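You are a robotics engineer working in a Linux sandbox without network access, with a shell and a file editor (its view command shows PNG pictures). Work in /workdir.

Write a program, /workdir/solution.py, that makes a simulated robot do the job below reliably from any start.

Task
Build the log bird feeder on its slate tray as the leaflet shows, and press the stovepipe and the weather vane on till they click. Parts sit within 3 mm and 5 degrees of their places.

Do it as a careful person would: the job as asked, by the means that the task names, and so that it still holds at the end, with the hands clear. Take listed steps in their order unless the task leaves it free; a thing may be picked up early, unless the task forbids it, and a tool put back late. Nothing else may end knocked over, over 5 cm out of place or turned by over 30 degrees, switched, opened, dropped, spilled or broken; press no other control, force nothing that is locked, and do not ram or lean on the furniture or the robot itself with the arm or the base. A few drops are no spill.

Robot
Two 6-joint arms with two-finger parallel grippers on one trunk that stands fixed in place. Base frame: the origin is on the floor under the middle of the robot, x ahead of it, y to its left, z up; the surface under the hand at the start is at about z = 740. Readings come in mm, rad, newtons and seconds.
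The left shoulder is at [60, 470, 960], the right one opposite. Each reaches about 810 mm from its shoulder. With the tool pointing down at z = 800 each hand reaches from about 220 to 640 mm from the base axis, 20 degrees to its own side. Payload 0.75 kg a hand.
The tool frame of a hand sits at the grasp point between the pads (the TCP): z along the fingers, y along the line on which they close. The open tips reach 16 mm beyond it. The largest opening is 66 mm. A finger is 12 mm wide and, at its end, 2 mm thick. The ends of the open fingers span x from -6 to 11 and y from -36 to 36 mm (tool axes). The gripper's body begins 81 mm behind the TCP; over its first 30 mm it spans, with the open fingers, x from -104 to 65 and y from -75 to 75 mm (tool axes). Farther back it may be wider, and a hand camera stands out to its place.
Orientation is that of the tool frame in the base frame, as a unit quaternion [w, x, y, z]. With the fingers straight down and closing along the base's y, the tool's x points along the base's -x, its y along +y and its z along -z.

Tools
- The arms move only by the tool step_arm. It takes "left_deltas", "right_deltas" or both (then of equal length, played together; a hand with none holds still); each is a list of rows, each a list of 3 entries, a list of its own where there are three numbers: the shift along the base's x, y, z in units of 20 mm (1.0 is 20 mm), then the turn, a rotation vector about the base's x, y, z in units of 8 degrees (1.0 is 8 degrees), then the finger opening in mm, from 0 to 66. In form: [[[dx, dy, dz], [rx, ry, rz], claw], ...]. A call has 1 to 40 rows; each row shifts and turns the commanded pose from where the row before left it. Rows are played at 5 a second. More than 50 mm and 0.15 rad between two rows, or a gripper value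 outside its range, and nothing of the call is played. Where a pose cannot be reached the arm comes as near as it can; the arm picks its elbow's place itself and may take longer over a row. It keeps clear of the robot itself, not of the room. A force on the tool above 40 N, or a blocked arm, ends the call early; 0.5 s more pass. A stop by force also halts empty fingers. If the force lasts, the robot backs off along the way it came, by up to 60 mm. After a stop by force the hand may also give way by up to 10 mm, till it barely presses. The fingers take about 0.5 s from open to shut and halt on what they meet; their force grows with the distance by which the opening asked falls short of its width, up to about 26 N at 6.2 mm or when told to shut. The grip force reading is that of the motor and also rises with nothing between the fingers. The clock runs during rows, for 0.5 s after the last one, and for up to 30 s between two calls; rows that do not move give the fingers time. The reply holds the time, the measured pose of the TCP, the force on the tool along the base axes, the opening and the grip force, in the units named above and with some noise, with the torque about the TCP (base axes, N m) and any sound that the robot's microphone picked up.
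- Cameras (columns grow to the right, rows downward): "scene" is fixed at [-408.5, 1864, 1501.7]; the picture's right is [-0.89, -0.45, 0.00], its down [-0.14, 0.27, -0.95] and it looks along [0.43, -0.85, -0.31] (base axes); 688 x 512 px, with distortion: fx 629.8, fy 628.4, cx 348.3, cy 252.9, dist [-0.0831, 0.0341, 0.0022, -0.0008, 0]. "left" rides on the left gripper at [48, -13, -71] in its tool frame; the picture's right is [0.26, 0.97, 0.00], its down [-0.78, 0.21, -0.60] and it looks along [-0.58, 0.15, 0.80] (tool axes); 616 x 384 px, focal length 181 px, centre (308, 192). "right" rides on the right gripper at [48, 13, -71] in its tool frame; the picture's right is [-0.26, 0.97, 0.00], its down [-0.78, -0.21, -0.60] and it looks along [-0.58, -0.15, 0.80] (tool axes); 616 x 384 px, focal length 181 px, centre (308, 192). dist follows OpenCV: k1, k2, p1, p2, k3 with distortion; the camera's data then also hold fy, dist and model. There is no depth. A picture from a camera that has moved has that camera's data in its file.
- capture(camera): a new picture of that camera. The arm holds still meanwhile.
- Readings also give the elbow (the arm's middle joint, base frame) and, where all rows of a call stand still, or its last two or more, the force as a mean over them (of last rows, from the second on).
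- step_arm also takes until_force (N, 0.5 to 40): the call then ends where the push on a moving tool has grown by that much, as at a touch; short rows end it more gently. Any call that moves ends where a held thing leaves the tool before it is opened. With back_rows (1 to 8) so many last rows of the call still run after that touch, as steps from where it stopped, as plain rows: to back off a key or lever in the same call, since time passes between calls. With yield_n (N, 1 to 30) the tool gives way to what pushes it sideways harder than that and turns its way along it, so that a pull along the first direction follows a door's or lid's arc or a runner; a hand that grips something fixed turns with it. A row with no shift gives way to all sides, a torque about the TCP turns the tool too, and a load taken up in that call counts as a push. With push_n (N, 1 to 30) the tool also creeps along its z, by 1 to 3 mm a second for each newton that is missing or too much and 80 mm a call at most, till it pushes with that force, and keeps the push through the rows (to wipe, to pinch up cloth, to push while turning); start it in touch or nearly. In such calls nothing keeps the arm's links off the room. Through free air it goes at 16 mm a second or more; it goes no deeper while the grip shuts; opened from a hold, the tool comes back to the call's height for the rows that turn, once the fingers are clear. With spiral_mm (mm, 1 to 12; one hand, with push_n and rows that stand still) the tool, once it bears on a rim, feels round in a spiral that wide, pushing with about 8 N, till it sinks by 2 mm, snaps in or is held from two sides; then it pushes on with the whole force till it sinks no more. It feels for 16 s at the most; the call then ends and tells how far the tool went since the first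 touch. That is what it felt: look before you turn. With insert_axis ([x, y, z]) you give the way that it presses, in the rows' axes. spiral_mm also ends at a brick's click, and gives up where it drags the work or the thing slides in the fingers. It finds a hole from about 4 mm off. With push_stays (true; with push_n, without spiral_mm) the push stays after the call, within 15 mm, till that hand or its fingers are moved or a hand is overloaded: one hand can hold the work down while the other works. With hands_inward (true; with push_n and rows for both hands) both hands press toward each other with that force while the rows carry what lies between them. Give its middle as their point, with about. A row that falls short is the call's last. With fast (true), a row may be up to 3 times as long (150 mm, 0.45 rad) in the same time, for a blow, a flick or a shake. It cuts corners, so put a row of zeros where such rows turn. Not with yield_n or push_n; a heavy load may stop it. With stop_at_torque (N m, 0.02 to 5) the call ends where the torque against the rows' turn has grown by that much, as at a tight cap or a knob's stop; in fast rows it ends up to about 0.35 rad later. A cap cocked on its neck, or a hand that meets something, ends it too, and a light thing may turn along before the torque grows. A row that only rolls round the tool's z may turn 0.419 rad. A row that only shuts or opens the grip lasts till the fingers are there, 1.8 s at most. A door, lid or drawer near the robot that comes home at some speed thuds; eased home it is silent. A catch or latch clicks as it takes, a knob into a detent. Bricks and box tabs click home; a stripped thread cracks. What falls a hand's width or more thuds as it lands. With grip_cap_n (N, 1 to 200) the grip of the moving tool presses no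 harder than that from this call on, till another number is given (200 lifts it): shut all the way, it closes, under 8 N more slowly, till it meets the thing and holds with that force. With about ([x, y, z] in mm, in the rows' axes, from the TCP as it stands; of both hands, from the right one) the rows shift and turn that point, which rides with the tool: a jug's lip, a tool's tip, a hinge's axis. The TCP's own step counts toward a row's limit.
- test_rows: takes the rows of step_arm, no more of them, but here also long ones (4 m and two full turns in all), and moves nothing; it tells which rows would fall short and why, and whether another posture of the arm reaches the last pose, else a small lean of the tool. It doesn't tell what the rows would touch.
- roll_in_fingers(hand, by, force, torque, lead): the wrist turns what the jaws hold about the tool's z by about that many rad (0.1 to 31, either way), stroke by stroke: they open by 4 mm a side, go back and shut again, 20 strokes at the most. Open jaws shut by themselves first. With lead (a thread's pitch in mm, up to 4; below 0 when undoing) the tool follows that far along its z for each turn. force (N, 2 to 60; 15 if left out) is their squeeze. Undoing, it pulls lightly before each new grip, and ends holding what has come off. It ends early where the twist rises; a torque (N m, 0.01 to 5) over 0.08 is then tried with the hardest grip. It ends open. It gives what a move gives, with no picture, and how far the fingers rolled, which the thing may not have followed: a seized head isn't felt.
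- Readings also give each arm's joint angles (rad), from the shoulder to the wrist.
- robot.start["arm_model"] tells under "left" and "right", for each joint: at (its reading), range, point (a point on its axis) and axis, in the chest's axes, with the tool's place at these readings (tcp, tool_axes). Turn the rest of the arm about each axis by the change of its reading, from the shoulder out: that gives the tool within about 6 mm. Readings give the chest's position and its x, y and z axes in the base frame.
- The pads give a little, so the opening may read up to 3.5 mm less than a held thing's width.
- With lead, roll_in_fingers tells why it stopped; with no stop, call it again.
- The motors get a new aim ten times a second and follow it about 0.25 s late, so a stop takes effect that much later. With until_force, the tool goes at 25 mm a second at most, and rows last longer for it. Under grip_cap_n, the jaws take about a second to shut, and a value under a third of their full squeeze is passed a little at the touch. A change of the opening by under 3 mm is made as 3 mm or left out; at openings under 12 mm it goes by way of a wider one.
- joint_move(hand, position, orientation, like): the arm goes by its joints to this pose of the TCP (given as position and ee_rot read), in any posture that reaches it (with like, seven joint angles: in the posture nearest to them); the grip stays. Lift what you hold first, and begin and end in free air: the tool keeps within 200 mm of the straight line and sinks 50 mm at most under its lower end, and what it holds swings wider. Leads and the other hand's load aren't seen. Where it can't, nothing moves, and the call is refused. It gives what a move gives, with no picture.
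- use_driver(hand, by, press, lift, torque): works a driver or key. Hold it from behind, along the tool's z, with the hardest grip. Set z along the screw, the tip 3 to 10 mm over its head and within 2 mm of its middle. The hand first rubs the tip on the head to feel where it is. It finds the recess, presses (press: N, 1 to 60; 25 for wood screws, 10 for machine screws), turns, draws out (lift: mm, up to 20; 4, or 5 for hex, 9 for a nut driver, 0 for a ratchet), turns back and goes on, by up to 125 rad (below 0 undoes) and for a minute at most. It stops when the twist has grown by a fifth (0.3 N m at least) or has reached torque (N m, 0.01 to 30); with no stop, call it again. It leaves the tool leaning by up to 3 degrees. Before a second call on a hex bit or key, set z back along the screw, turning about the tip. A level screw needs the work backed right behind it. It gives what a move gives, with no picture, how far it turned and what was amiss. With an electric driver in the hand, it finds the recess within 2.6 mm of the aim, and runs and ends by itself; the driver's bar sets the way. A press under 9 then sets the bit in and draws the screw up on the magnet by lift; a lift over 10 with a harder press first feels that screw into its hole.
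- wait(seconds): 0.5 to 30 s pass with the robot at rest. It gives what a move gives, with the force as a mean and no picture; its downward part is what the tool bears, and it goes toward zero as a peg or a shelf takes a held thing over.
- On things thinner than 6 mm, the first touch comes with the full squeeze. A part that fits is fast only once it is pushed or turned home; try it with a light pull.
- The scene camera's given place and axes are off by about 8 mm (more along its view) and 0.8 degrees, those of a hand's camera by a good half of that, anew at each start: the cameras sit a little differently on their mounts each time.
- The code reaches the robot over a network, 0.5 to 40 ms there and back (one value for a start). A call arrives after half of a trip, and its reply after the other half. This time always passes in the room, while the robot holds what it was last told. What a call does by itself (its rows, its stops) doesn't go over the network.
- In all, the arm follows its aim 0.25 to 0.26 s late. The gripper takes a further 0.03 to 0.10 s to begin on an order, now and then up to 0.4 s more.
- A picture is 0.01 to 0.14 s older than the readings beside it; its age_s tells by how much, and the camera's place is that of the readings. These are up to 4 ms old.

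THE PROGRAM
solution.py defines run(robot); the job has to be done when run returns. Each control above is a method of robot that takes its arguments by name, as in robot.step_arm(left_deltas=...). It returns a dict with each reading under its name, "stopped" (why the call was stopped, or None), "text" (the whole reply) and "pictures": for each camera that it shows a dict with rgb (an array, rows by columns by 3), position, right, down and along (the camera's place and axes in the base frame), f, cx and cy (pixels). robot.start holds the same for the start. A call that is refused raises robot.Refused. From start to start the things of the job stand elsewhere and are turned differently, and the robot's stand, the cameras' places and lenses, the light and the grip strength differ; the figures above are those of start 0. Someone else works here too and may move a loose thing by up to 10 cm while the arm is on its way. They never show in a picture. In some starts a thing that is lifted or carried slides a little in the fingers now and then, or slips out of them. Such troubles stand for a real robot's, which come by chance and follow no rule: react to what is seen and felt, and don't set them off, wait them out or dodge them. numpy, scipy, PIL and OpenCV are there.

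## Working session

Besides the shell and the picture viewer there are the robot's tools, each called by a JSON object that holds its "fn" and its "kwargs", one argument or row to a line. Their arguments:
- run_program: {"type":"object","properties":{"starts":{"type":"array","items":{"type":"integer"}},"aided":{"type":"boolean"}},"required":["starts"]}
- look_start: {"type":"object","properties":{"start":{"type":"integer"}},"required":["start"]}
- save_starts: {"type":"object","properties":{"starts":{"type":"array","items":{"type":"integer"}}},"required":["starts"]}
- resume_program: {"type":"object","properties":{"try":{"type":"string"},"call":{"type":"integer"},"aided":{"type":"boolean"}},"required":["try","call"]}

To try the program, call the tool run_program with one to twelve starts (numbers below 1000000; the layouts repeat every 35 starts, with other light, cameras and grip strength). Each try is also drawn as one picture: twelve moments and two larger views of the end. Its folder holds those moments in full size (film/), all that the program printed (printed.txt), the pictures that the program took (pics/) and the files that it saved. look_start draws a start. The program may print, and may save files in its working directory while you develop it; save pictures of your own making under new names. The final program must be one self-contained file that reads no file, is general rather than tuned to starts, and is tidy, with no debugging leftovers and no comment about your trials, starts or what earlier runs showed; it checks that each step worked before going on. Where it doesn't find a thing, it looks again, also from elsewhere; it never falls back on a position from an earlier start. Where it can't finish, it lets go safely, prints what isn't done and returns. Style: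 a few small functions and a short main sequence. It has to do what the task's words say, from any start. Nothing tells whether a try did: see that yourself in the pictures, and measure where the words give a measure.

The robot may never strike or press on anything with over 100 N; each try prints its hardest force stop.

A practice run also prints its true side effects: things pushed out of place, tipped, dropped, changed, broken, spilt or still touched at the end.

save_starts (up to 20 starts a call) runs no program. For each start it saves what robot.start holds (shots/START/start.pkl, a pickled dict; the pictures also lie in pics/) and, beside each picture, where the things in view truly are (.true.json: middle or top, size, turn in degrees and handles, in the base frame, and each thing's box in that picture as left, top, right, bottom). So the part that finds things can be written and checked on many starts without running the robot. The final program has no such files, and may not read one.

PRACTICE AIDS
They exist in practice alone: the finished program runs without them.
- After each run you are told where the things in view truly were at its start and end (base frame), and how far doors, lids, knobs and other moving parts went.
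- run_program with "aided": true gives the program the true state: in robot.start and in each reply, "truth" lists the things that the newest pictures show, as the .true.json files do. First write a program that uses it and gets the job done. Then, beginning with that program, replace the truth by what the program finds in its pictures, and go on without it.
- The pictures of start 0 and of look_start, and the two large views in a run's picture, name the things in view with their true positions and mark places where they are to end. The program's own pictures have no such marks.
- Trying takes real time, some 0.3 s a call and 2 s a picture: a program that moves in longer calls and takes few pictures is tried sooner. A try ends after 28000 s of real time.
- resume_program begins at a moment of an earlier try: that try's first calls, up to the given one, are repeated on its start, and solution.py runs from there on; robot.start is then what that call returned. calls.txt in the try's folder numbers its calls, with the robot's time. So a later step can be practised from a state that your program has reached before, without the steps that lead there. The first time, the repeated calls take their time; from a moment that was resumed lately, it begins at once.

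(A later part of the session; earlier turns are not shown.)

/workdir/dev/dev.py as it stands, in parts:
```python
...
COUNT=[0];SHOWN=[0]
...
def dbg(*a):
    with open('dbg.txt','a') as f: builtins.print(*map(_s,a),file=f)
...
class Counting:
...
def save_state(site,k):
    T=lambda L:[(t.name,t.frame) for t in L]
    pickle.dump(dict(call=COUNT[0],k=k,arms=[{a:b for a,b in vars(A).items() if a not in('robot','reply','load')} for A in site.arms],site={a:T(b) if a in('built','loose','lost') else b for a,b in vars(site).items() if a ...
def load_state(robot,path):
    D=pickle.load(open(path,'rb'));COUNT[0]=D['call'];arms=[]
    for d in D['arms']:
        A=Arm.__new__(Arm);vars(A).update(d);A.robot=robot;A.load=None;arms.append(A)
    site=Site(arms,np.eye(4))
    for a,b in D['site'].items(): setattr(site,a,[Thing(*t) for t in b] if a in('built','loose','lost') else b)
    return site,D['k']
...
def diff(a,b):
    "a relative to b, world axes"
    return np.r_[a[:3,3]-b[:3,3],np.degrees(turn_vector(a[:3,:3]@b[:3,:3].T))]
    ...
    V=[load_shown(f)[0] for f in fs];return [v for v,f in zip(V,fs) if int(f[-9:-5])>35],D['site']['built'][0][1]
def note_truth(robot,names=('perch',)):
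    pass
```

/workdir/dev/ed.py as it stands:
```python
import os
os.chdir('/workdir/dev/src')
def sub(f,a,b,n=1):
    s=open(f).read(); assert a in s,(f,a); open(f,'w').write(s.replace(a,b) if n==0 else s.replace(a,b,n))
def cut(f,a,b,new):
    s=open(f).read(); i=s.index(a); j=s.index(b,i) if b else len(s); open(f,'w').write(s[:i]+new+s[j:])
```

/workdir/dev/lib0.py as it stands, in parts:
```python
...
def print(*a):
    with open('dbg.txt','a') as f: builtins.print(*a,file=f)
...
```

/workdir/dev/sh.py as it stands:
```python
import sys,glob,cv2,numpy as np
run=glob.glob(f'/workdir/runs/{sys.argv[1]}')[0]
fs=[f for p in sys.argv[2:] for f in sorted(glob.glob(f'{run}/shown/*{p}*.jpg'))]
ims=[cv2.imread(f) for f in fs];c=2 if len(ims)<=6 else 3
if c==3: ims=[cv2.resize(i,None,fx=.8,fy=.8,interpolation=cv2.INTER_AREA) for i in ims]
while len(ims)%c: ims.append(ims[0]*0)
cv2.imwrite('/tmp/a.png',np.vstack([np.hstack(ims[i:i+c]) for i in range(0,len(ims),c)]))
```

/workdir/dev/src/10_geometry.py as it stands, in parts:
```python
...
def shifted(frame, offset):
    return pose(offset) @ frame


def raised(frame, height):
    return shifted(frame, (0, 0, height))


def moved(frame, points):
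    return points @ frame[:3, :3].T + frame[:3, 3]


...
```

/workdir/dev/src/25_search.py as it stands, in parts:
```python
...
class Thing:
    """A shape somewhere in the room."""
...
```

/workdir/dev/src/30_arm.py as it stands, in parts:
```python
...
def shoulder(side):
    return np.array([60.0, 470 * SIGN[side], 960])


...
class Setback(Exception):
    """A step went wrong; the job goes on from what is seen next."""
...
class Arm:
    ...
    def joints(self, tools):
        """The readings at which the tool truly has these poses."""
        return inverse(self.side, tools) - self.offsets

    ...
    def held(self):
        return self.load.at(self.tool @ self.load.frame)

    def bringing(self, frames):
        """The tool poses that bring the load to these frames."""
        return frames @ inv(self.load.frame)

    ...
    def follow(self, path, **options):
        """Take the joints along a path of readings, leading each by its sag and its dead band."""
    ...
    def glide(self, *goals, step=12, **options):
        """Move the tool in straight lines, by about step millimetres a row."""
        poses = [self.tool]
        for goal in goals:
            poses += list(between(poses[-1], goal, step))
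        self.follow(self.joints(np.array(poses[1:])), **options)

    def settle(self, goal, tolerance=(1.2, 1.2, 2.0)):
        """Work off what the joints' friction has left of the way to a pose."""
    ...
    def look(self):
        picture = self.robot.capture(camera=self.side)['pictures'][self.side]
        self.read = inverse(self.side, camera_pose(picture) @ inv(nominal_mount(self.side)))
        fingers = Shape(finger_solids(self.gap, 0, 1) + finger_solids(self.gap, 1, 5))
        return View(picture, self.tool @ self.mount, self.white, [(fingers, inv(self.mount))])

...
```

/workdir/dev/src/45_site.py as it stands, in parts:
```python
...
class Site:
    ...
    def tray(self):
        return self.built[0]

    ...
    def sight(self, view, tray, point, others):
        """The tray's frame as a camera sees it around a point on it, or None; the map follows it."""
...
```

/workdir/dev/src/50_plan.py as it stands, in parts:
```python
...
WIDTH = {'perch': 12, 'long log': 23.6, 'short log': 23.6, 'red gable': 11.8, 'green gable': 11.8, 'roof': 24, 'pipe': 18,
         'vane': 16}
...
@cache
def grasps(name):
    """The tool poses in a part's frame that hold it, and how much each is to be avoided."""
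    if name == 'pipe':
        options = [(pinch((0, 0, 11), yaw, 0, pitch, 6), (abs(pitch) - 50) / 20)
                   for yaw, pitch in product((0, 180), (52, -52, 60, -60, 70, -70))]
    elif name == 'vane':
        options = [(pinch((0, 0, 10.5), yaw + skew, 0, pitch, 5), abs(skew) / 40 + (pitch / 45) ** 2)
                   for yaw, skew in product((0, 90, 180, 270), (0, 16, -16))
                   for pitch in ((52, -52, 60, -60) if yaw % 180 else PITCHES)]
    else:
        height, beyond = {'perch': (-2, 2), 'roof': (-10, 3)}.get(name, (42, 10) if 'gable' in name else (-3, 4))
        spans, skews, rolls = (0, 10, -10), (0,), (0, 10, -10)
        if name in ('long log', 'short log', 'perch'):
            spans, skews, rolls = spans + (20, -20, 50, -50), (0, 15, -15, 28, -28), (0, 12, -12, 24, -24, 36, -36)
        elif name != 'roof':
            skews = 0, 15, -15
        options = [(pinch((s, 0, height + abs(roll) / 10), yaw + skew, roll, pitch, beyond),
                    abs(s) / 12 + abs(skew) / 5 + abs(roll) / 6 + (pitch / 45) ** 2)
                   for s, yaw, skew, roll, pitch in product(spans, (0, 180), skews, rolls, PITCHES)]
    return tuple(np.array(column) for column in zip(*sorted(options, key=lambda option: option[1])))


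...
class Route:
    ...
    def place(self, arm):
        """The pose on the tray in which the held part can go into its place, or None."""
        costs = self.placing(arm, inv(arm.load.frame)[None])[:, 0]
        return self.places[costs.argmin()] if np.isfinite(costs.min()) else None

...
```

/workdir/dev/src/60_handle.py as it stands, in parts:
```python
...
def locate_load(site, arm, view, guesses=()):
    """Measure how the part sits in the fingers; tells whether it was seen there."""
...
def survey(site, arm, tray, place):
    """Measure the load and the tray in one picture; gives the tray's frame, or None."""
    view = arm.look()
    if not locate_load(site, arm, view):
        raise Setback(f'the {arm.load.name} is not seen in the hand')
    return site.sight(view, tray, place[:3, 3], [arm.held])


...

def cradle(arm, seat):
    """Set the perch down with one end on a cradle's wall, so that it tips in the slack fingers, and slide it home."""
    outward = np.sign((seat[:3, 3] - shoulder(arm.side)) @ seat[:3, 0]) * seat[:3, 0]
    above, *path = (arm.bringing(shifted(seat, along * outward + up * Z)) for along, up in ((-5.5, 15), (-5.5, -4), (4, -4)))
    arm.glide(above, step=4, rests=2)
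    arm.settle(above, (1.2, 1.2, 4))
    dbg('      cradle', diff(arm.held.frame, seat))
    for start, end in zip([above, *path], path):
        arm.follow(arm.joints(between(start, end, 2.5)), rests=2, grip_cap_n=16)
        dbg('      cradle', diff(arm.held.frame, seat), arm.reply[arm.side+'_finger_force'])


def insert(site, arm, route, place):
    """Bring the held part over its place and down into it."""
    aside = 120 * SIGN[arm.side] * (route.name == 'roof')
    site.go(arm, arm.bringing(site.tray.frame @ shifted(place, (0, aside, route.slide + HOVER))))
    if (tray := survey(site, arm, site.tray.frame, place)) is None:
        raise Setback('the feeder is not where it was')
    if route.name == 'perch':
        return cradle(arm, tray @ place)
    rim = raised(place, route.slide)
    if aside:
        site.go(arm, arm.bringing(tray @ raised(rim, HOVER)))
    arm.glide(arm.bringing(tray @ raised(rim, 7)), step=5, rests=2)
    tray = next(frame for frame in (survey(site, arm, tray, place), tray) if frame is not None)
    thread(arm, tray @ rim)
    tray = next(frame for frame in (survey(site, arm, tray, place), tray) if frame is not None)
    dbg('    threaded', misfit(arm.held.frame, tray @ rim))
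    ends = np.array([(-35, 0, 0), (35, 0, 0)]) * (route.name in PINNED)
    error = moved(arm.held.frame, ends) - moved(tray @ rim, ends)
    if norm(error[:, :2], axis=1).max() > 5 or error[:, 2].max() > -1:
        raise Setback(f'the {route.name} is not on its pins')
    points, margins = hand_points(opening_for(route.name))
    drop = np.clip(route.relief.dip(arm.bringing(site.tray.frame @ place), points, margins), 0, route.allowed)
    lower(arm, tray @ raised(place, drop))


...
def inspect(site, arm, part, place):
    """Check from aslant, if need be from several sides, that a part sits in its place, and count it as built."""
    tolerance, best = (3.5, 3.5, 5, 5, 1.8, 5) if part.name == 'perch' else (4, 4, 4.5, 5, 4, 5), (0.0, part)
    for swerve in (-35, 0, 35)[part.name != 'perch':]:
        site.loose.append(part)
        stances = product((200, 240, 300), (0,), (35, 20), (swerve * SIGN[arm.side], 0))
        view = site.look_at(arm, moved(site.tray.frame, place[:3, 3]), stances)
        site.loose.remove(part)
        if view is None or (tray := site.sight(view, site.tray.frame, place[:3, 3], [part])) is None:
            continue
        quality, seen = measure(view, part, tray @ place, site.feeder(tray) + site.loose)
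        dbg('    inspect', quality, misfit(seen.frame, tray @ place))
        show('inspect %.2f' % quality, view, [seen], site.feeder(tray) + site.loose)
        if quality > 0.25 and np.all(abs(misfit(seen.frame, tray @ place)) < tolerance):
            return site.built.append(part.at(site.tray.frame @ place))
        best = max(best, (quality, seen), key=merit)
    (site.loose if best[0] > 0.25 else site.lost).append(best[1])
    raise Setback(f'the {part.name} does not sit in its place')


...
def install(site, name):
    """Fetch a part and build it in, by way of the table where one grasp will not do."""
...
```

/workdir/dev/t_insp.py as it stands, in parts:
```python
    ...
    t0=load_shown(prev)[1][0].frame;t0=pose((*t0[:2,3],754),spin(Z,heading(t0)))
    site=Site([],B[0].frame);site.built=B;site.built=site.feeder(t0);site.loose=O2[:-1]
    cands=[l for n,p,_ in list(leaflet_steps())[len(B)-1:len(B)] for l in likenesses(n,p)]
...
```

{"fn": "run_program", "kwargs": {
  "starts": [0,15]
}}

```text
start 0: the program ran to its end; ended at 1081 s after 497 calls; force stops 0; side effects: none; picture: runs/023_start0/film.png
truly, at the start (base frame, mm): birch perch middle [348.0, -11.0, 746.0], turned -175.0 degrees; birch perch middle [645.0, -123.0, 746.0], turned -91.0 degrees; long log middle [316.0, 353.0, 752.0], turned -72.0 degrees; long log middle [388.0, 350.0, 752.0], turned -94.0 degrees; short log middle [340.0, 234.0, 752.0], turned 178.0 degrees; short log middle [319.0, 80.0, 752.0], turned 108.0 degrees; long log middle [437.0, 363.0, 752.0], turned -95.0 degrees; long log middle [491.0, 365.0, 752.0], turned -92.0 degrees; short log middle [436.0, 204.0, 752.0], turned -90.0 degrees; short log middle [518.0, 217.0, 752.0],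 turned -47.0 degrees; long log middle [562.0, 489.0, 752.0], turned -159.0 degrees; long log middle [657.0, 404.0, 752.0], turned -3.0 degrees; short log middle [647.0, 322.0, 752.0], turned -179.0 degrees; short log middle [634.0, 120.0, 752.0], turned 101.0 degrees; red gable middle [504.0, -202.0, 789.0], turned -83.0 degrees; green gable middle [593.0, -194.0, 789.0], turned -91.0 degrees
truly, at the end (base frame, mm): birch perch middle [506.0, -93.0, 780.0], turned 179.0 degrees; birch perch middle [506.0, 92.0, 776.0], turned 180.0 degrees; long log middle [472.0, -2.0, 766.0], turned 90.0 degrees; long log middle [472.0, -2.0, 789.0], turned -90.0 degrees; short log middle [508.0, 43.0, 778.0], turned 0.0 degrees; short log middle [507.0, -45.0, 778.0], turned 0.0 degrees; long log middle [542.0, -2.0, 789.0], turned -90.0 degrees; long log middle [542.0, -1.0, 766.0], turned 89.0 degrees; short log middle [507.0, -47.0, 801.0], turned 0.0 degrees; short log middle [507.0, -47.0, 825.0], turned 0.0 degrees; long log middle [542.0, -2.0, 813.0], turned 90.0 degrees; long log middle [473.0, -1.0, 813.0], turned -90.0 degrees; short log middle [508.0, 43.0, 801.0], turned 180.0 degrees; short log middle [508.0, 44.0, 825.0], turned 180.0 degrees; red gable middle [472.0, 0.0, 875.0], turned -90.0 degrees; green gable middle [542.0, -1.0, 875.0], turned 90.0 degrees

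start 15: the program ran to its end; ended at 1300 s after 626 calls; force stops 0; side effects: none; picture: runs/023_start15/film.png
truly, at the start (base frame, mm): birch perch middle [249.0, -38.0, 746.0], turned -85.0 degrees; birch perch middle [282.0, -255.0, 746.0], turned 29.0 degrees; long log middle [252.0, 207.0, 752.0], turned -100.0 degrees; long log middle [314.0, 261.0, 752.0], turned -89.0 degrees; short log middle [327.0, 69.0, 752.0], turned -94.0 degrees; short log middle [316.0, -80.0, 752.0], turned 108.0 degrees; long log middle [381.0, 254.0, 752.0], turned -74.0 degrees; long log middle [441.0, 215.0, 752.0], turned -92.0 degrees; short log middle [393.0, 107.0, 752.0], turned -90.0 degrees; short log middle [442.0, 31.0, 752.0], turned -97.0 degrees; long log middle [517.0, 191.0, 752.0], turned -124.0 degrees; long log middle [633.0, 238.0, 752.0], turned -68.0 degrees; short log middle [616.0, 69.0, 752.0], turned 77.0 degrees; short log middle [535.0, 33.0, 752.0], turned -90.0 degrees; red gable middle [448.0, -403.0, 789.0], turned -69.0 degrees; green gable middle [616.0, -270.0, 789.0], turned -90.0 degrees
truly, at the end (base frame, mm): birch perch middle [457.0, -60.0, 776.0], turned 1.0 degrees; birch perch middle [457.0, -247.0, 776.0], turned 0.0 degrees; long log middle [492.0, -153.0, 766.0], turned -89.0 degrees; long log middle [423.0, -153.0, 813.0], turned 91.0 degrees; short log middle [457.0, -108.0, 778.0], turned -179.0 degrees; short log middle [458.0, -198.0, 778.0], turned 1.0 degrees; long log middle [491.0, -152.0, 813.0], turned -90.0 degrees; long log middle [422.0, -154.0, 766.0], turned -89.0 degrees; short log middle [457.0, -108.0, 801.0], turned -179.0 degrees; short log middle [458.0, -198.0, 801.0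], turned -179.0 degrees; long log middle [493.0, -153.0, 789.0], turned -90.0 degrees; long log middle [423.0, -154.0, 789.0], turned -90.0 degrees; short log middle [457.0, -108.0, 825.0], turned 1.0 degrees; short log middle [458.0, -197.0, 825.0], turned -179.0 degrees; red gable middle [423.0, -154.0, 875.0], turned -89.0 degrees; green gable middle [493.0, -153.0, 875.0], turned -90.0 degrees
```

```bash
cd /workdir; grep "STEP\|SETBACK\|inspect\|threaded\|cradle\|stage \|FAIL\|END\|^      \[[0-9]*\] " runs/023_start0/dbg.txt | cut -c1-110 | head -80; echo; grep "SETBACK\|inspect.*0\.[0-4][0-9] \|cradle\|stage \|FAIL\|END\|^      \[[0-9]*\] " runs/023_start15/dbg.txt | cut -c1-110 | head -40
```

```text
STEP 0 perch call 64 t 187 cpu 40
      cradle [-5.3 0.3 14.4 -0.1 0.1 0.0]
      cradle [-3.8 0.1 6.2 0.4 -0.2 -0.1] 15.10
      cradle [4.8 1.3 1.6 0.3 0.0 -0.1] 14.60
    inspect 0.33 [-0.1 0.6 8.8 -0.0 5.6 -0.0]
    inspect 0.16 [-0.2 0.4 1.3 -0.0 -0.9 0.0]
    inspect 0.60 [-0.2 1.3 -1.3 0.0 -1.0 -0.1]
STEP 1 perch call 83 t 263 cpu 43
  stage [330.1 -133.0 751.8] 118.51
  stage [359.3 -57.8 746.0] -46.92
  SETBACK the perch was taken badly
      cradle [-5.4 -1.2 14.5 -0.2 0.0 0.3]
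      cradle [-3.5 -3.0 8.4 -0.6 -0.6 -0.2] 15.80
      cradle [3.2 -4.6 5.4 -0.5 -0.5 -0.4] 15.90
    inspect 0.66 [0.3 0.5 1.9 -0.0 -0.4 -0.0]
STEP 2 long log call 146 t 387 cpu 51
    threaded [-0.2 0.6 -7.1 1.1 1.0 0.3]
    inspect 0.77 [0.3 -0.4 0.0 0.2 0.3 -0.4]
STEP 3 long log call 169 t 433 cpu 55
    threaded [-1.1 -1.8 -11.2 -0.2 0.3 -0.4]
    inspect 0.87 [0.6 -0.5 -0.2 -0.1 0.3 -0.1]
STEP 4 short log call 193 t 478 cpu 59
    threaded [-1.1 0.1 -6.2 0.6 -0.3 -0.0]
    inspect 0.74 [0.4 0.9 -0.3 0.3 0.8 0.7]
STEP 5 short log call 219 t 527 cpu 63
    threaded [1.4 1.6 -5.9 0.8 0.4 0.1]
    inspect 0.89 [-0.8 1.1 -0.9 0.2 -0.5 -1.0]
STEP 6 long log call 245 t 583 cpu 67
    threaded [-1.0 0.3 -6.5 -2.5 -0.1 -0.1]
    inspect 0.90 [-1.1 -0.2 -0.3 -0.2 -0.3 0.2]
STEP 7 long log call 271 t 635 cpu 71
    threaded [-0.3 -0.3 -5.8 -0.4 -0.2 -0.0]
    inspect 0.87 [-0.6 -0.1 0.1 0.1 -0.3 -0.4]
STEP 8 short log call 291 t 687 cpu 75
    threaded [0.8 -0.4 -5.0 1.0 -1.3 -0.3]
    inspect 0.94 [-0.5 0.6 -0.4 -0.1 -0.1 -0.8]
STEP 9 short log call 311 t 747 cpu 80
    threaded [-1.3 0.6 -9.5 0.7 -0.3 -0.2]
    inspect 0.94 [0.7 -0.7 -1.0 0.3 0.2 -0.8]
STEP 10 long log call 335 t 810 cpu 85
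    threaded [-0.0 -1.9 -7.3 1.3 0.8 -0.5]
    inspect 0.81 [0.6 -0.2 -0.2 0.6 0.3 0.6]
STEP 11 long log call 365 t 915 cpu 90
    threaded [-0.4 -1.6 -10.4 0.4 1.5 0.1]
    inspect 0.83 [-0.3 -0.2 0.2 0.0 0.5 0.6]
STEP 12 short log call 389 t 989 cpu 96
    threaded [2.4 -0.7 -14.2 0.6 -0.2 0.1]
    inspect 0.92 [-0.0 0.1 0.1 -0.1 0.1 -0.6]
STEP 13 short log call 412 t 1089 cpu 102
    threaded [0.7 -0.6 -9.7 -0.3 -0.6 0.0]
    inspect 0.97 [-0.4 -0.2 -0.8 -0.4 0.0 -0.3]
STEP 14 green gable call 431 t 1156 cpu 108
    threaded [0.4 -2.7 -6.4 -0.1 -1.7 0.3]
    inspect 0.77 [-0.8 -0.7 -0.1 0.5 -0.6 0.4]
STEP 15 red gable call 454 t 1266 cpu 114
    threaded [-0.8 0.8 -11.5 -0.2 0.9 -0.2]
    inspect 0.76 [0.4 0.1 0.2 -0.0 0.2 -0.3]
STEP 16 roof call 473 t 1349 cpu 121
    threaded [-1.7 -0.6 -6.1 0.8 -4.1 -0.8]
    inspect 0.71 [-0.7 -0.5 3.0 1.1 -0.7 -0.2]
END call 496 t 1481 cpu 126

      cradle [-4.8 -0.9 14.3 -0.1 0.1 0.1]
      cradle [-4.4 0.7 3.8 0.3 -0.4 0.1] 17.70
      cradle [2.5 1.5 -2.0 0.1 -0.2 0.3] 14.80
      cradle [-5.3 0.3 13.6 0.2 -0.3 -0.2]
      cradle [-3.1 -4.1 10.3 -1.1 -0.9 -0.4] 17.10
      cradle [0.7 -5.2 7.5 -0.6 -0.3 -0.4] 18.00
  stage [297.8 -177.2 751.8] 119.19
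  stage [288.0 2.8 751.8] -106.07
  SETBACK the long log is not seen in the hand
  SETBACK the long log is not seen in the hand
  stage [295.4 -32.7 751.8] 64.22
  stage [313.6 -4.6 751.8] 45.04
    inspect 0.30 [2.9 -1.9 13.4 0.1 -0.5 0.1]
    inspect 0.37 [1.8 -3.5 13.0 0.2 1.5 -1.5]
  SETBACK the long log does not sit in its place
  SETBACK the long log is not on its pins
  stage [326.0 -28.6 751.8] 50.68
  stage [313.5 33.9 751.8] 8.00
END call 625 t 1761 cpu 149
```

View /workdir/runs/023_start0/film.png

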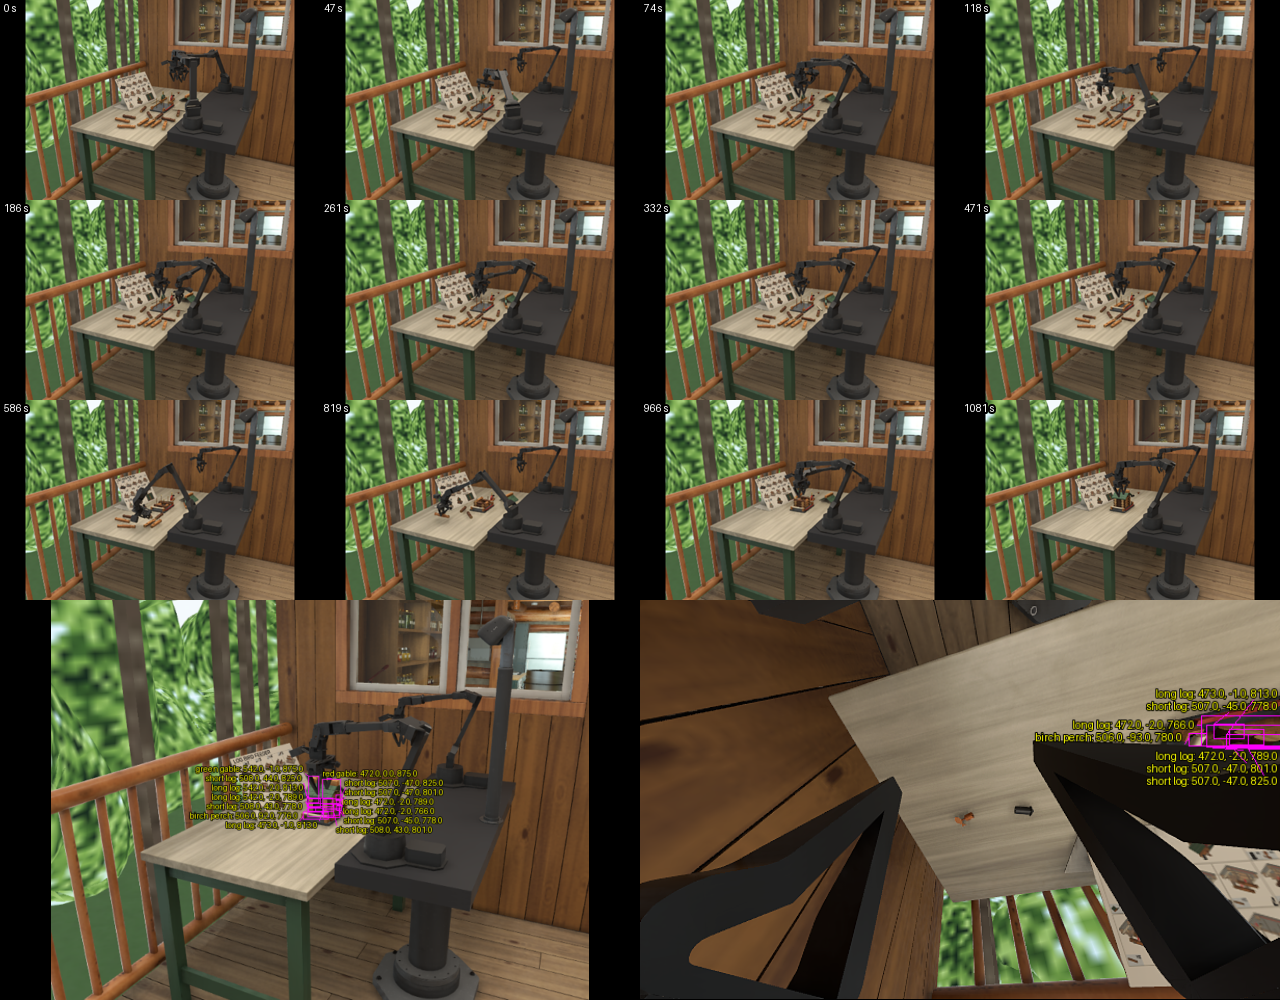

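```bash
cd /workdir; grep -n "not seen in the hand\|does not sit\|not on its pins" -B7 runs/023_start15/dbg.txt | grep -v "settle\|thread [0-9]" | cut -c1-120 | head -42; ls runs/023_start15/shown | grep jpg | tr '\n' ' ' | sed 's/.jpg//g' | cut -c1-1500; tail -22 runs/023_start0/dbg.txt | cut -c1-100
```

```text
169-STEP 7 long log call 276 t 656 cpu 74
170-  start long log [633.4 244.5 750.0] left cost 5.3 grasp 1.2 direct
171-    look 0.76 [0.5 0.5 -2.0 -0.1 -0.3 0.2]
173-    gap 22.30 [-0.1 1.4 1.3 0.0 0.0 -0.2]
174-    load 0.41 [0.5 1.2 -1.4 -0.5 -0.6 0.1]
175-    load 0.18 [1.2 0.3 1.1 0.8 0.4 -1.4]
176:  SETBACK the long log is not seen in the hand
177-    load 0.19 [1.2 0.4 1.1 2.0 0.2 -2.6]
178:  SETBACK the long log is not seen in the hand
--
268-      lower [-0.0 2.9 14.1 0.6 -0.4 -0.0]
269-      lower [-0.0 3.1 12.5 0.6 -0.5 -0.0]
270-      lower [0.3 3.0 11.9 0.6 -0.5 -0.0]
271-    sight 0.71 [0.6 -0.4 0.4 0.2 0.1 -0.2]
272-    inspect 0.30 [2.9 -1.9 13.4 0.1 -0.5 0.1]
273-    sight 0.77 [-0.1 0.6 1.0 0.4 0.3 0.3]
274-    inspect 0.37 [1.8 -3.5 13.0 0.2 1.5 -1.5]
275:  SETBACK the long log does not sit in its place
--
296-    load 0.94 [-0.1 -0.7 -3.8 -7.2 2.5 -0.0]
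297-    sight 0.60 [-2.6 0.5 -2.3 -0.0 -0.4 0.1]
298-    threaded [-1.6 -3.2 0.8 6.7 1.9 1.5]
299:  SETBACK the long log is not on its pins
0102_pick 0106_load 0108_load 0108_sight 0115_inspect 0115_sight 0118_pick 0122_load 0125_load 0125_sight 0133_inspect 0133_sight 0136_pick 0143_load 0145_load 0145_sight 0147_load 0147_sight 0149_load 0149_sight 0156_inspect 0156_sight 0159_pick 0165_load 0167_load 0173_pick 0178_load 0180_load 0180_sight 0182_load 0182_sight 0185_load 0185_sight 0192_inspect 0192_sight 0194_pick 0200_load 0202_load 0202_sight 0204_load 0204_sight 0208_load 0208_sight 0216_inspect 0216_sight 0218_pick 0223_load 0226_load 0226_sight 0228_load 0228_sight 0231_load 0231_sight 0239_inspect 0239_sight 0242_pick 0246_load 0249_load 0255_pick 0260_load 0263_load 0263_sight 0265_load 0265_sight 0269_load 0269_sight 0276_inspect 0276_sight 0279_pick 0283_load 0285_load 0288_load 0291_load 0297_pick 0301_load 0303_load 0303_sight 0305_load 0305_sight 0310_load 0310_sight 0317_inspect 0317_sight 0319_pick 0323_load 0325_load 0325_sight 0327_load 0327_sight 0330_load 0330_sight 0336_inspect 0336_sight 0338_pick 0343_load 0345_load 0345_sight 0347_load 0347_sight 0350_load 0350_sight 0356_inspect 0356_sight 0359_pick 0363_load 0365_load 0371_pick 0375_load 0377_load 0377_sight 0379_load 0379_sight 0383_load 0383_sight 0392_inspect 0392_sight 0394_inspect 0394_sight 0398_pick 0405_load 0407_load 0407_sight 0409_load 0409_sight 0419_load 0419_sight 0422_load 0422_sight 0424_load 0424_sight 0431_load 0431_sight 0437_inspect 0437_sight 0440_pick 0445_load 0447_load 0447_sight 0449_load 0449_sight 0467_load 0
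STEP 16 roof call 473 t 1349 cpu 121
  start roof [366.6 -311.4 796.6] right cost 1.8 grasp 0.9 direct
    look 0.89 [0.6 -0.5 -1.9 -0.3 -0.3 0.2]
      settle [-2.0 -1.8 1.9]
      settle [-1.7 -2.2 -0.6]
      settle [-1.7 -1.5 -0.6]
    gap 23.20 [0.4 -0.2 -0.7 0.2 -0.8 0.5]
    load 0.76 [0.2 -0.2 -0.7 -0.3 0.5 0.1]
    load 0.77 [-0.0 -0.0 0.0 -0.0 0.0 -0.0]
    sight 0.93 [-0.3 2.0 -2.5 0.1 0.1 0.5]
    load 0.75 [0.1 0.0 0.0 0.0 -0.1 0.1]
    sight 0.00 [0.0 0.0 0.0 0.0 0.0 0.0]
      thread 0 [0.0 0.0 -6.0] [3.2 0.1 -1.5]
      thread 1 [-2.3 -0.1 -7.5] [-0.1 -0.5 -6.1]
    load 0.73 [-0.6 -0.1 -0.1 -0.2 4.0 0.5]
    sight 0.00 [0.0 0.0 0.0 0.0 0.0 0.0]
    threaded [-1.7 -0.6 -6.1 0.8 -4.1 -0.8]
      lower [2.1 -1.2 4.9 0.2 -0.4 0.2]
      lower [2.9 -0.8 4.4 0.1 -0.7 -0.2]
    sight 0.69 [0.5 -1.4 -1.3 -0.0 -0.1 -0.8]
    inspect 0.71 [-0.7 -0.5 3.0 1.1 -0.7 -0.2]
END call 496 t 1481 cpu 126
```

```bash
cd /workdir; python dev/sh.py 023_start15 0283_load 0285_load 0383_load 0392_inspect 0398_pick 0419_load; cp /tmp/a.png /tmp/b.png; ls runs/023_start0/shown | tail -24 | grep jpg | tr '\n' ' '; python - <<'EOF'
import glob,cv2,numpy as np
fs=sorted(glob.glob('/workdir/runs/023_start0/shown/*.jpg'))[-9:];fs=[fs[i] for i in (1,2,3,7)]
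ims=[cv2.imread(f) for f in fs];cv2.imwrite('/tmp/a.png',np.vstack([np.hstack(ims[:2]),np.hstack(ims[2:])]))
EOF
```

```text
0473_inspect.jpg 0473_sight.jpg 0475_pick.jpg 0482_load.jpg 0484_load.jpg 0484_sight.jpg 0487_load.jpg 0487_sight.jpg 0490_load.jpg 0490_sight.jpg 0496_inspect.jpg 0496_sight.jpg 
```

View /tmp/b.png

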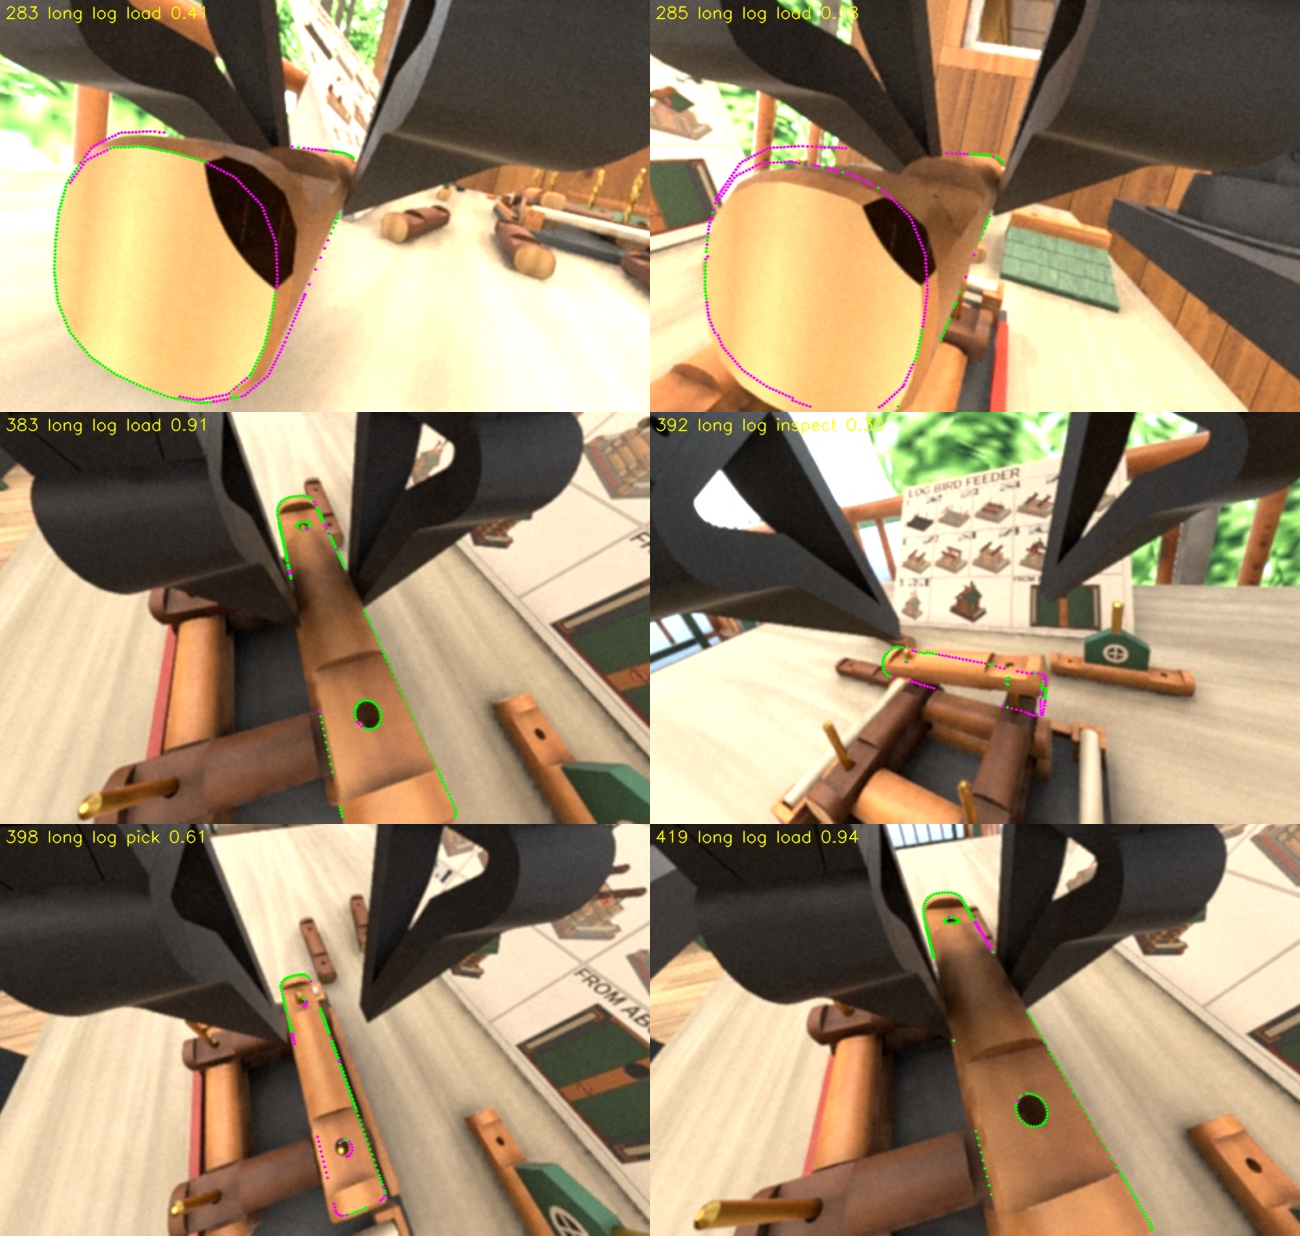

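View /tmp/a.png

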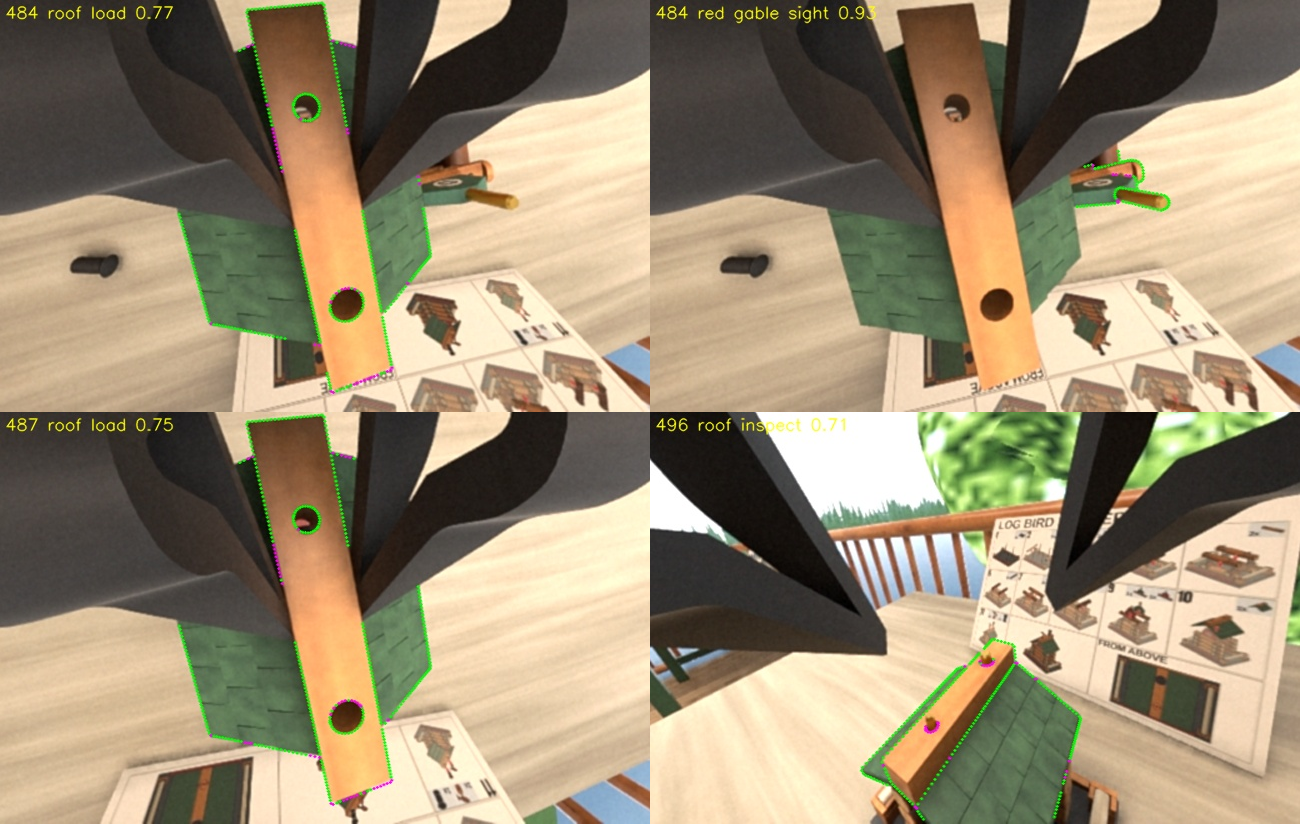

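```bash
cd /workdir/dev; cat > e_.py <<'EOF'
from ed import *
cut('60_handle.py','def cradle(','def insert(','''def cradle(arm, seat):
    """Set the perch down with one end on a cradle's wall, so that it tips in the slack fingers, and slide it home."""
    outward = np.sign((seat[:3, 3] - shoulder(arm.side)) @ seat[:3, 0]) * seat[:3, 0]
    above = arm.bringing(shifted(seat, 15 * Z - 5.5 * outward))
    arm.glide(above, step=4, rests=2)
    arm.settle(above, (1.2, 1.2, 4))
    dbg('      cradle', diff(arm.held.frame, seat))
    arm.glide(raised(above, -18), step=3, rests=2, grip_cap_n=13)
    dbg('      cradle', diff(arm.held.frame, seat), arm.reply[arm.side+'_finger_force'])
    arm.glide(shifted(arm.tool, 9 * outward + 0.5 * Z), step=2, rests=2)
    dbg('      cradle', diff(arm.held.frame, seat), arm.reply[arm.side+'_finger_force'])
    arm.glide(shifted(arm.tool, 1.5 * outward - 6 * Z), step=2, rests=2)
    dbg('      cradle', diff(arm.held.frame, seat), arm.reply[arm.side+'_finger_force'])


''')
sub('60_handle.py',"for swerve in (-35, 0, 35)[part.name != 'perch':]:","for swerve in (-35, -50) if part.name == 'perch' else (0, 35):")
sub('60_handle.py',"stances = product((200, 240, 300), (0,), (35, 20), (swerve * SIGN[arm.side], 0))","stances = product((200, 240, 300), (0,), (35, 20), np.multiply((1, 0.5), swerve * SIGN[arm.side]))")
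sub('60_handle.py',"""        best = max(best, (quality, seen), key=merit)
""","""        best = max(best, (quality, seen), key=merit)
        if quality > 0.25 and part.name == 'perch':
            break
""")
sub('60_handle.py',"""    if (tray := survey(site, arm, site.tray.frame, place)) is None:
        raise Setback('the feeder is not where it was')
""","""    tray = survey(site, arm, site.tray.frame, place)
""")
sub('60_handle.py',"tray = next(frame for frame in (survey(site, arm, tray, place), tray) if frame is not None)","tray = survey(site, arm, tray, place)",0)
sub('60_handle.py',"""    return site.sight(view, tray, place[:3, 3], [arm.held])""","""    seen = site.sight(view, tray, place[:3, 3], [arm.held])
    return tray if seen is None else seen""")
sub('60_handle.py',"gives the tray's frame, or None.","gives the tray's frame.")
sub('50_plan.py',"    return tuple(np.array(column)","    options = [(tool, cost) for tool, cost in options if roomy(moved(inv(tool), SHAPES[name].filling))]\n    return tuple(np.array(column)")
sub('50_plan.py',"@cache\ndef grasps",'''def roomy(points):
    """Whether points in the tool's frame keep their distance from the camera and the gripper's body."""
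    return norm(points - (48, 0, -71), axis=1).min() > 38 and points[:, 2].min() > -66


@cache
def grasps''')
EOF
python e_.py; cat >> dev.py <<'EOF'
_play=Arm.play
TRACE=[]
def _play2(self,*a,**k):
    try: _play(self,*a,**k)
    finally:
        r=self.reply;TRACE.append(dict(call=COUNT[0],side=self.side,aim=self.aim.copy(),read=self.read.copy(),wrench=np.r_[r[self.side+'_force'],r[self.side+'_ft_torque']],gap=self.gap))
        if len(TRACE)%5==0: pickle.dump(TRACE,open('trace.pkl','wb'))
Arm.play=_play2
EOF
python - <<'EOF'
import re
s=open('dev.py').read()
s=s.replace("if a not in('robot','reply','load')} for A in site.arms]","if a not in('robot','reply','load')}|{'load_':A.load and (A.load.name,A.load.frame)} for A in site.arms]")
s=s.replace("A.load=None;arms.append(A)","A.load=Thing(*d['load_']) if d.get('load_') else None;arms.append(A)")
s=s.replace("site.built=B","site.built=B").replace("def note_truth(robot,names=('perch',)):\n    pass\n","")
s=s.replace("'robot','reply','load')}|","'robot','reply','load','load_')}|")
open('dev.py','w').write(s)
import sys; sys.path.insert(0,'.')
from dev import *
for n in WIDTH:
    G,c=grasps(n);p=np.degrees(np.arcsin(G[:,2,0]));print(n,len(G),p.min().round(),p.max().round())
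EOF
cat > /workdir/solution.py <<'EOF'
import sys; sys.path.insert(0,'/workdir/dev')
import dev
from dev import *
def run(robot):
    robot=Counting(robot);site,k=load_state(robot,'/workdir/runs/023_start0/state17.pkl')
    def lower(arm,seat):
        save_state(site,50);dbg('SAVED',COUNT[0])
        for over in (2,5,9,13,18,24,30,37,45):
            arm.follow([arm.joints(arm.bringing(raised(seat,5-over)))],rests=3)
            dbg('   press',over,diff(arm.held.frame,seat),np.array(arm.reply[arm.side+'_force']),np.array(arm.reply[arm.side+'_ft_torque'])*10,arm.gap)
            if over in (2,13,30,45): locate_load(site,arm,arm.look())
            if 'click' in arm.reply['text']: dbg(arm.reply['text']);break
        pickle.dump(TRACE,open('trace.pkl','wb'))
        arm.glide(arm.tool,rests=3)
    dev.lower=lower
    try: install(site,'pipe')
    except Failure as e: print(e)
    save_state(site,18);dbg('END',COUNT[0])
EOF
```

```text
perch 5932 -49.0 49.0
long log 5214 -49.0 49.0
short log 5484 -49.0 49.0
red gable 702 -49.0 49.0
green gable 702 -49.0 49.0
roof 200 -49.0 49.0
pipe 12 -70.0 70.0
vane 102 -60.0 60.0
```

{"fn": "resume_program", "kwargs": {
  "try": "023_start0",
  "call": 496
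}}

```text
start 0: the program ran to its end; ended at 1134 s after 34 calls; force stops 0; side effects: none; picture: runs/024_start0/film.png
truly, at the start (base frame, mm): birch perch middle [348.0, -11.0, 746.0], turned -175.0 degrees; birch perch middle [645.0, -123.0, 746.0], turned -91.0 degrees; long log middle [316.0, 353.0, 752.0], turned -72.0 degrees; long log middle [388.0, 350.0, 752.0], turned -94.0 degrees; short log middle [340.0, 234.0, 752.0], turned 178.0 degrees; short log middle [319.0, 80.0, 752.0], turned 108.0 degrees; long log middle [437.0, 363.0, 752.0], turned -95.0 degrees; long log middle [491.0, 365.0, 752.0], turned -92.0 degrees; short log middle [436.0, 204.0, 752.0], turned -90.0 degrees; short log middle [518.0, 217.0, 752.0], turned -47.0 degrees; long log middle [562.0, 489.0, 752.0], turned -159.0 degrees; long log middle [657.0, 404.0, 752.0], turned -3.0 degrees; short log middle [647.0, 322.0, 752.0], turned -179.0 degrees; short log middle [634.0, 120.0, 752.0], turned 101.0 degrees; red gable middle [504.0, -202.0, 789.0], turned -83.0 degrees; green gable middle [593.0, -194.0, 789.0], turned -91.0 degrees
truly, at the end (base frame, mm): birch perch middle [506.0, -94.0, 776.0], turned -180.0 degrees; birch perch middle [506.0, 92.0, 776.0], turned 180.0 degrees; long log middle [472.0, -2.0, 766.0], turned 90.0 degrees; long log middle [472.0, -2.0, 789.0], turned -90.0 degrees; short log middle [508.0, 43.0, 778.0], turned 0.0 degrees; short log middle [507.0, -45.0, 778.0], turned 0.0 degrees; long log middle [542.0, -2.0, 789.0], turned -90.0 degrees; long log middle [542.0, -1.0, 766.0], turned 89.0 degrees; short log middle [507.0, -47.0, 801.0], turned 0.0 degrees; short log middle [507.0, -47.0, 825.0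], turned 0.0 degrees; long log middle [542.0, -2.0, 813.0], turned 90.0 degrees; long log middle [472.0, -1.0, 813.0], turned -90.0 degrees; short log middle [508.0, 43.0, 801.0], turned 180.0 degrees; short log middle [507.0, 44.0, 825.0], turned 180.0 degrees; red gable middle [471.0, 0.0, 875.0], turned -90.0 degrees; green gable middle [542.0, -2.0, 875.0], turned 89.0 degrees
```

```bash
cd /workdir; cut -c1-170 runs/024_start0/dbg.txt | grep -v settle | head -70; ls runs/024_start0/shown | grep jpg | tr '\n' ' '
```

```text
  start pipe [560.2 -365.2 750.4] right cost 1.0 grasp 0.1 direct
    look 0.95 [3.3 0.7 -2.0 0.3 0.1 -0.0]
    gap 16.80 [-0.6 1.1 -1.3 -0.1 0.5 0.1]
    load 0.57 [0.5 0.8 -1.1 -0.8 -0.7 -1.2]
    load 0.63 [0.0 0.1 -0.2 -0.1 -0.1 -0.3]
    sight 0.80 [0.2 -2.7 1.1 -0.4 -0.1 -1.0]
    load 0.63 [0.0 0.2 -0.0 0.5 0.0 -0.5]
    sight 0.88 [-0.0 -0.1 0.9 0.0 0.5 -0.2]
      thread 0 [0.0 0.0 -6.0] [2.9 1.3 -6.4]
    load 0.73 [0.2 0.1 -0.1 0.3 -0.6 0.0]
    sight 0.79 [0.9 0.6 -0.6 -0.1 0.3 -0.1]
    threaded [0.9 -1.0 -5.7 0.1 -0.0 0.4]
SAVED 510
   press 2 [2.9 0.9 6.7 0.5 -0.3 0.1] [13.8 7.2 -0.1] [-1.0 2.0 2.1] 16.80
    load 0.67 [0.1 0.0 -0.1 0.1 -0.7 0.0]
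   press 5 [3.3 0.9 6.8 0.5 -0.8 0.1] [13.8 7.2 0.7] [-0.7 1.8 2.8] 16.80
   press 9 [3.9 1.2 6.4 0.9 -0.7 -0.3] [-1.5 -5.2 10.5] [-0.3 2.0 3.0] 16.80
   press 13 [3.4 2.5 0.3 0.8 -0.5 -0.1] [-1.4 -3.8 10.5] [0.3 1.4 2.6] 16.80
    load 0.72 [1.8 -0.2 -1.0 0.5 -10.2 1.0]
   press 18 [5.5 1.7 -0.0 1.7 -0.4 0.0] [3.9 1.5 11.4] [1.5 1.0 3.0] 16.80
   press 24 [6.6 2.1 -0.1 2.1 -0.9 -0.5] [3.0 -1.4 14.6] [1.6 1.5 3.4] 16.80
   press 30 [6.8 2.4 -0.5 2.1 -1.2 -0.3] [-3.9 -4.0 15.5] [1.6 0.9 2.8] 16.80
    load 0.73 [0.8 -0.0 -0.3 0.2 -4.5 0.7]
   press 37 [8.3 3.4 -1.2 2.8 -1.5 -0.5] [-1.0 -3.8 17.5] [-0.7 0.9 -1.9] 16.80
   press 45 [9.3 3.6 -1.2 3.5 -1.4 -0.7] [0.0 -4.5 21.1] [1.5 3.4 4.2] 16.80
    load 0.62 [1.8 0.0 -0.7 0.3 -7.5 0.5]
    sight 0.60 [-0.6 -0.7 2.5 1.0 -0.4 -0.9]
    inspect 0.24 [0.6 0.6 -0.2 0.0 1.2 0.1]
    sight 0.71 [0.4 -1.9 0.7 0.4 -0.3 -0.1]
    inspect 0.46 [0.6 0.0 -0.6 0.4 0.4 0.0]
END 530
0499_pick.jpg 0504_load.jpg 0506_load.jpg 0506_sight.jpg 0508_load.jpg 0508_sight.jpg 0510_load.jpg 0510_sight.jpg 0512_load.jpg 0516_load.jpg 0520_load.jpg 0523_load.jpg 0528_inspect.jpg 0528_sight.jpg 0530_inspect.jpg 0530_sight.jpg 
```

```bash
cd /workdir; python dev/sh.py 024_start0 0499_pick 0508_sight 0512_load 0516_load 0523_load 0530_inspect; sed -n 1,200p runs/024_start0/calls.txt | tail -24 | cut -c1-150
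```

```text
177 430.0 s capture
178 438.1 s step_arm
179 438.1 s capture
180 440.2 s step_arm
181 440.2 s capture
182 442.3 s step_arm
183 443.3 s step_arm
184 444.2 s step_arm
185 445.1 s step_arm
186 445.1 s capture
187 447.6 s step_arm
188 449.6 s step_arm
189 451.1 s step_arm
190 453.1 s step_arm
191 455.8 s step_arm
192 464.4 s step_arm
193 464.4 s capture
194 470.9 s step_arm
195 477.2 s step_arm
196 477.2 s capture
197 480.1 s step_arm
198 481.0 s step_arm
199 482.7 s step_arm
200 484.7 s step_arm
```

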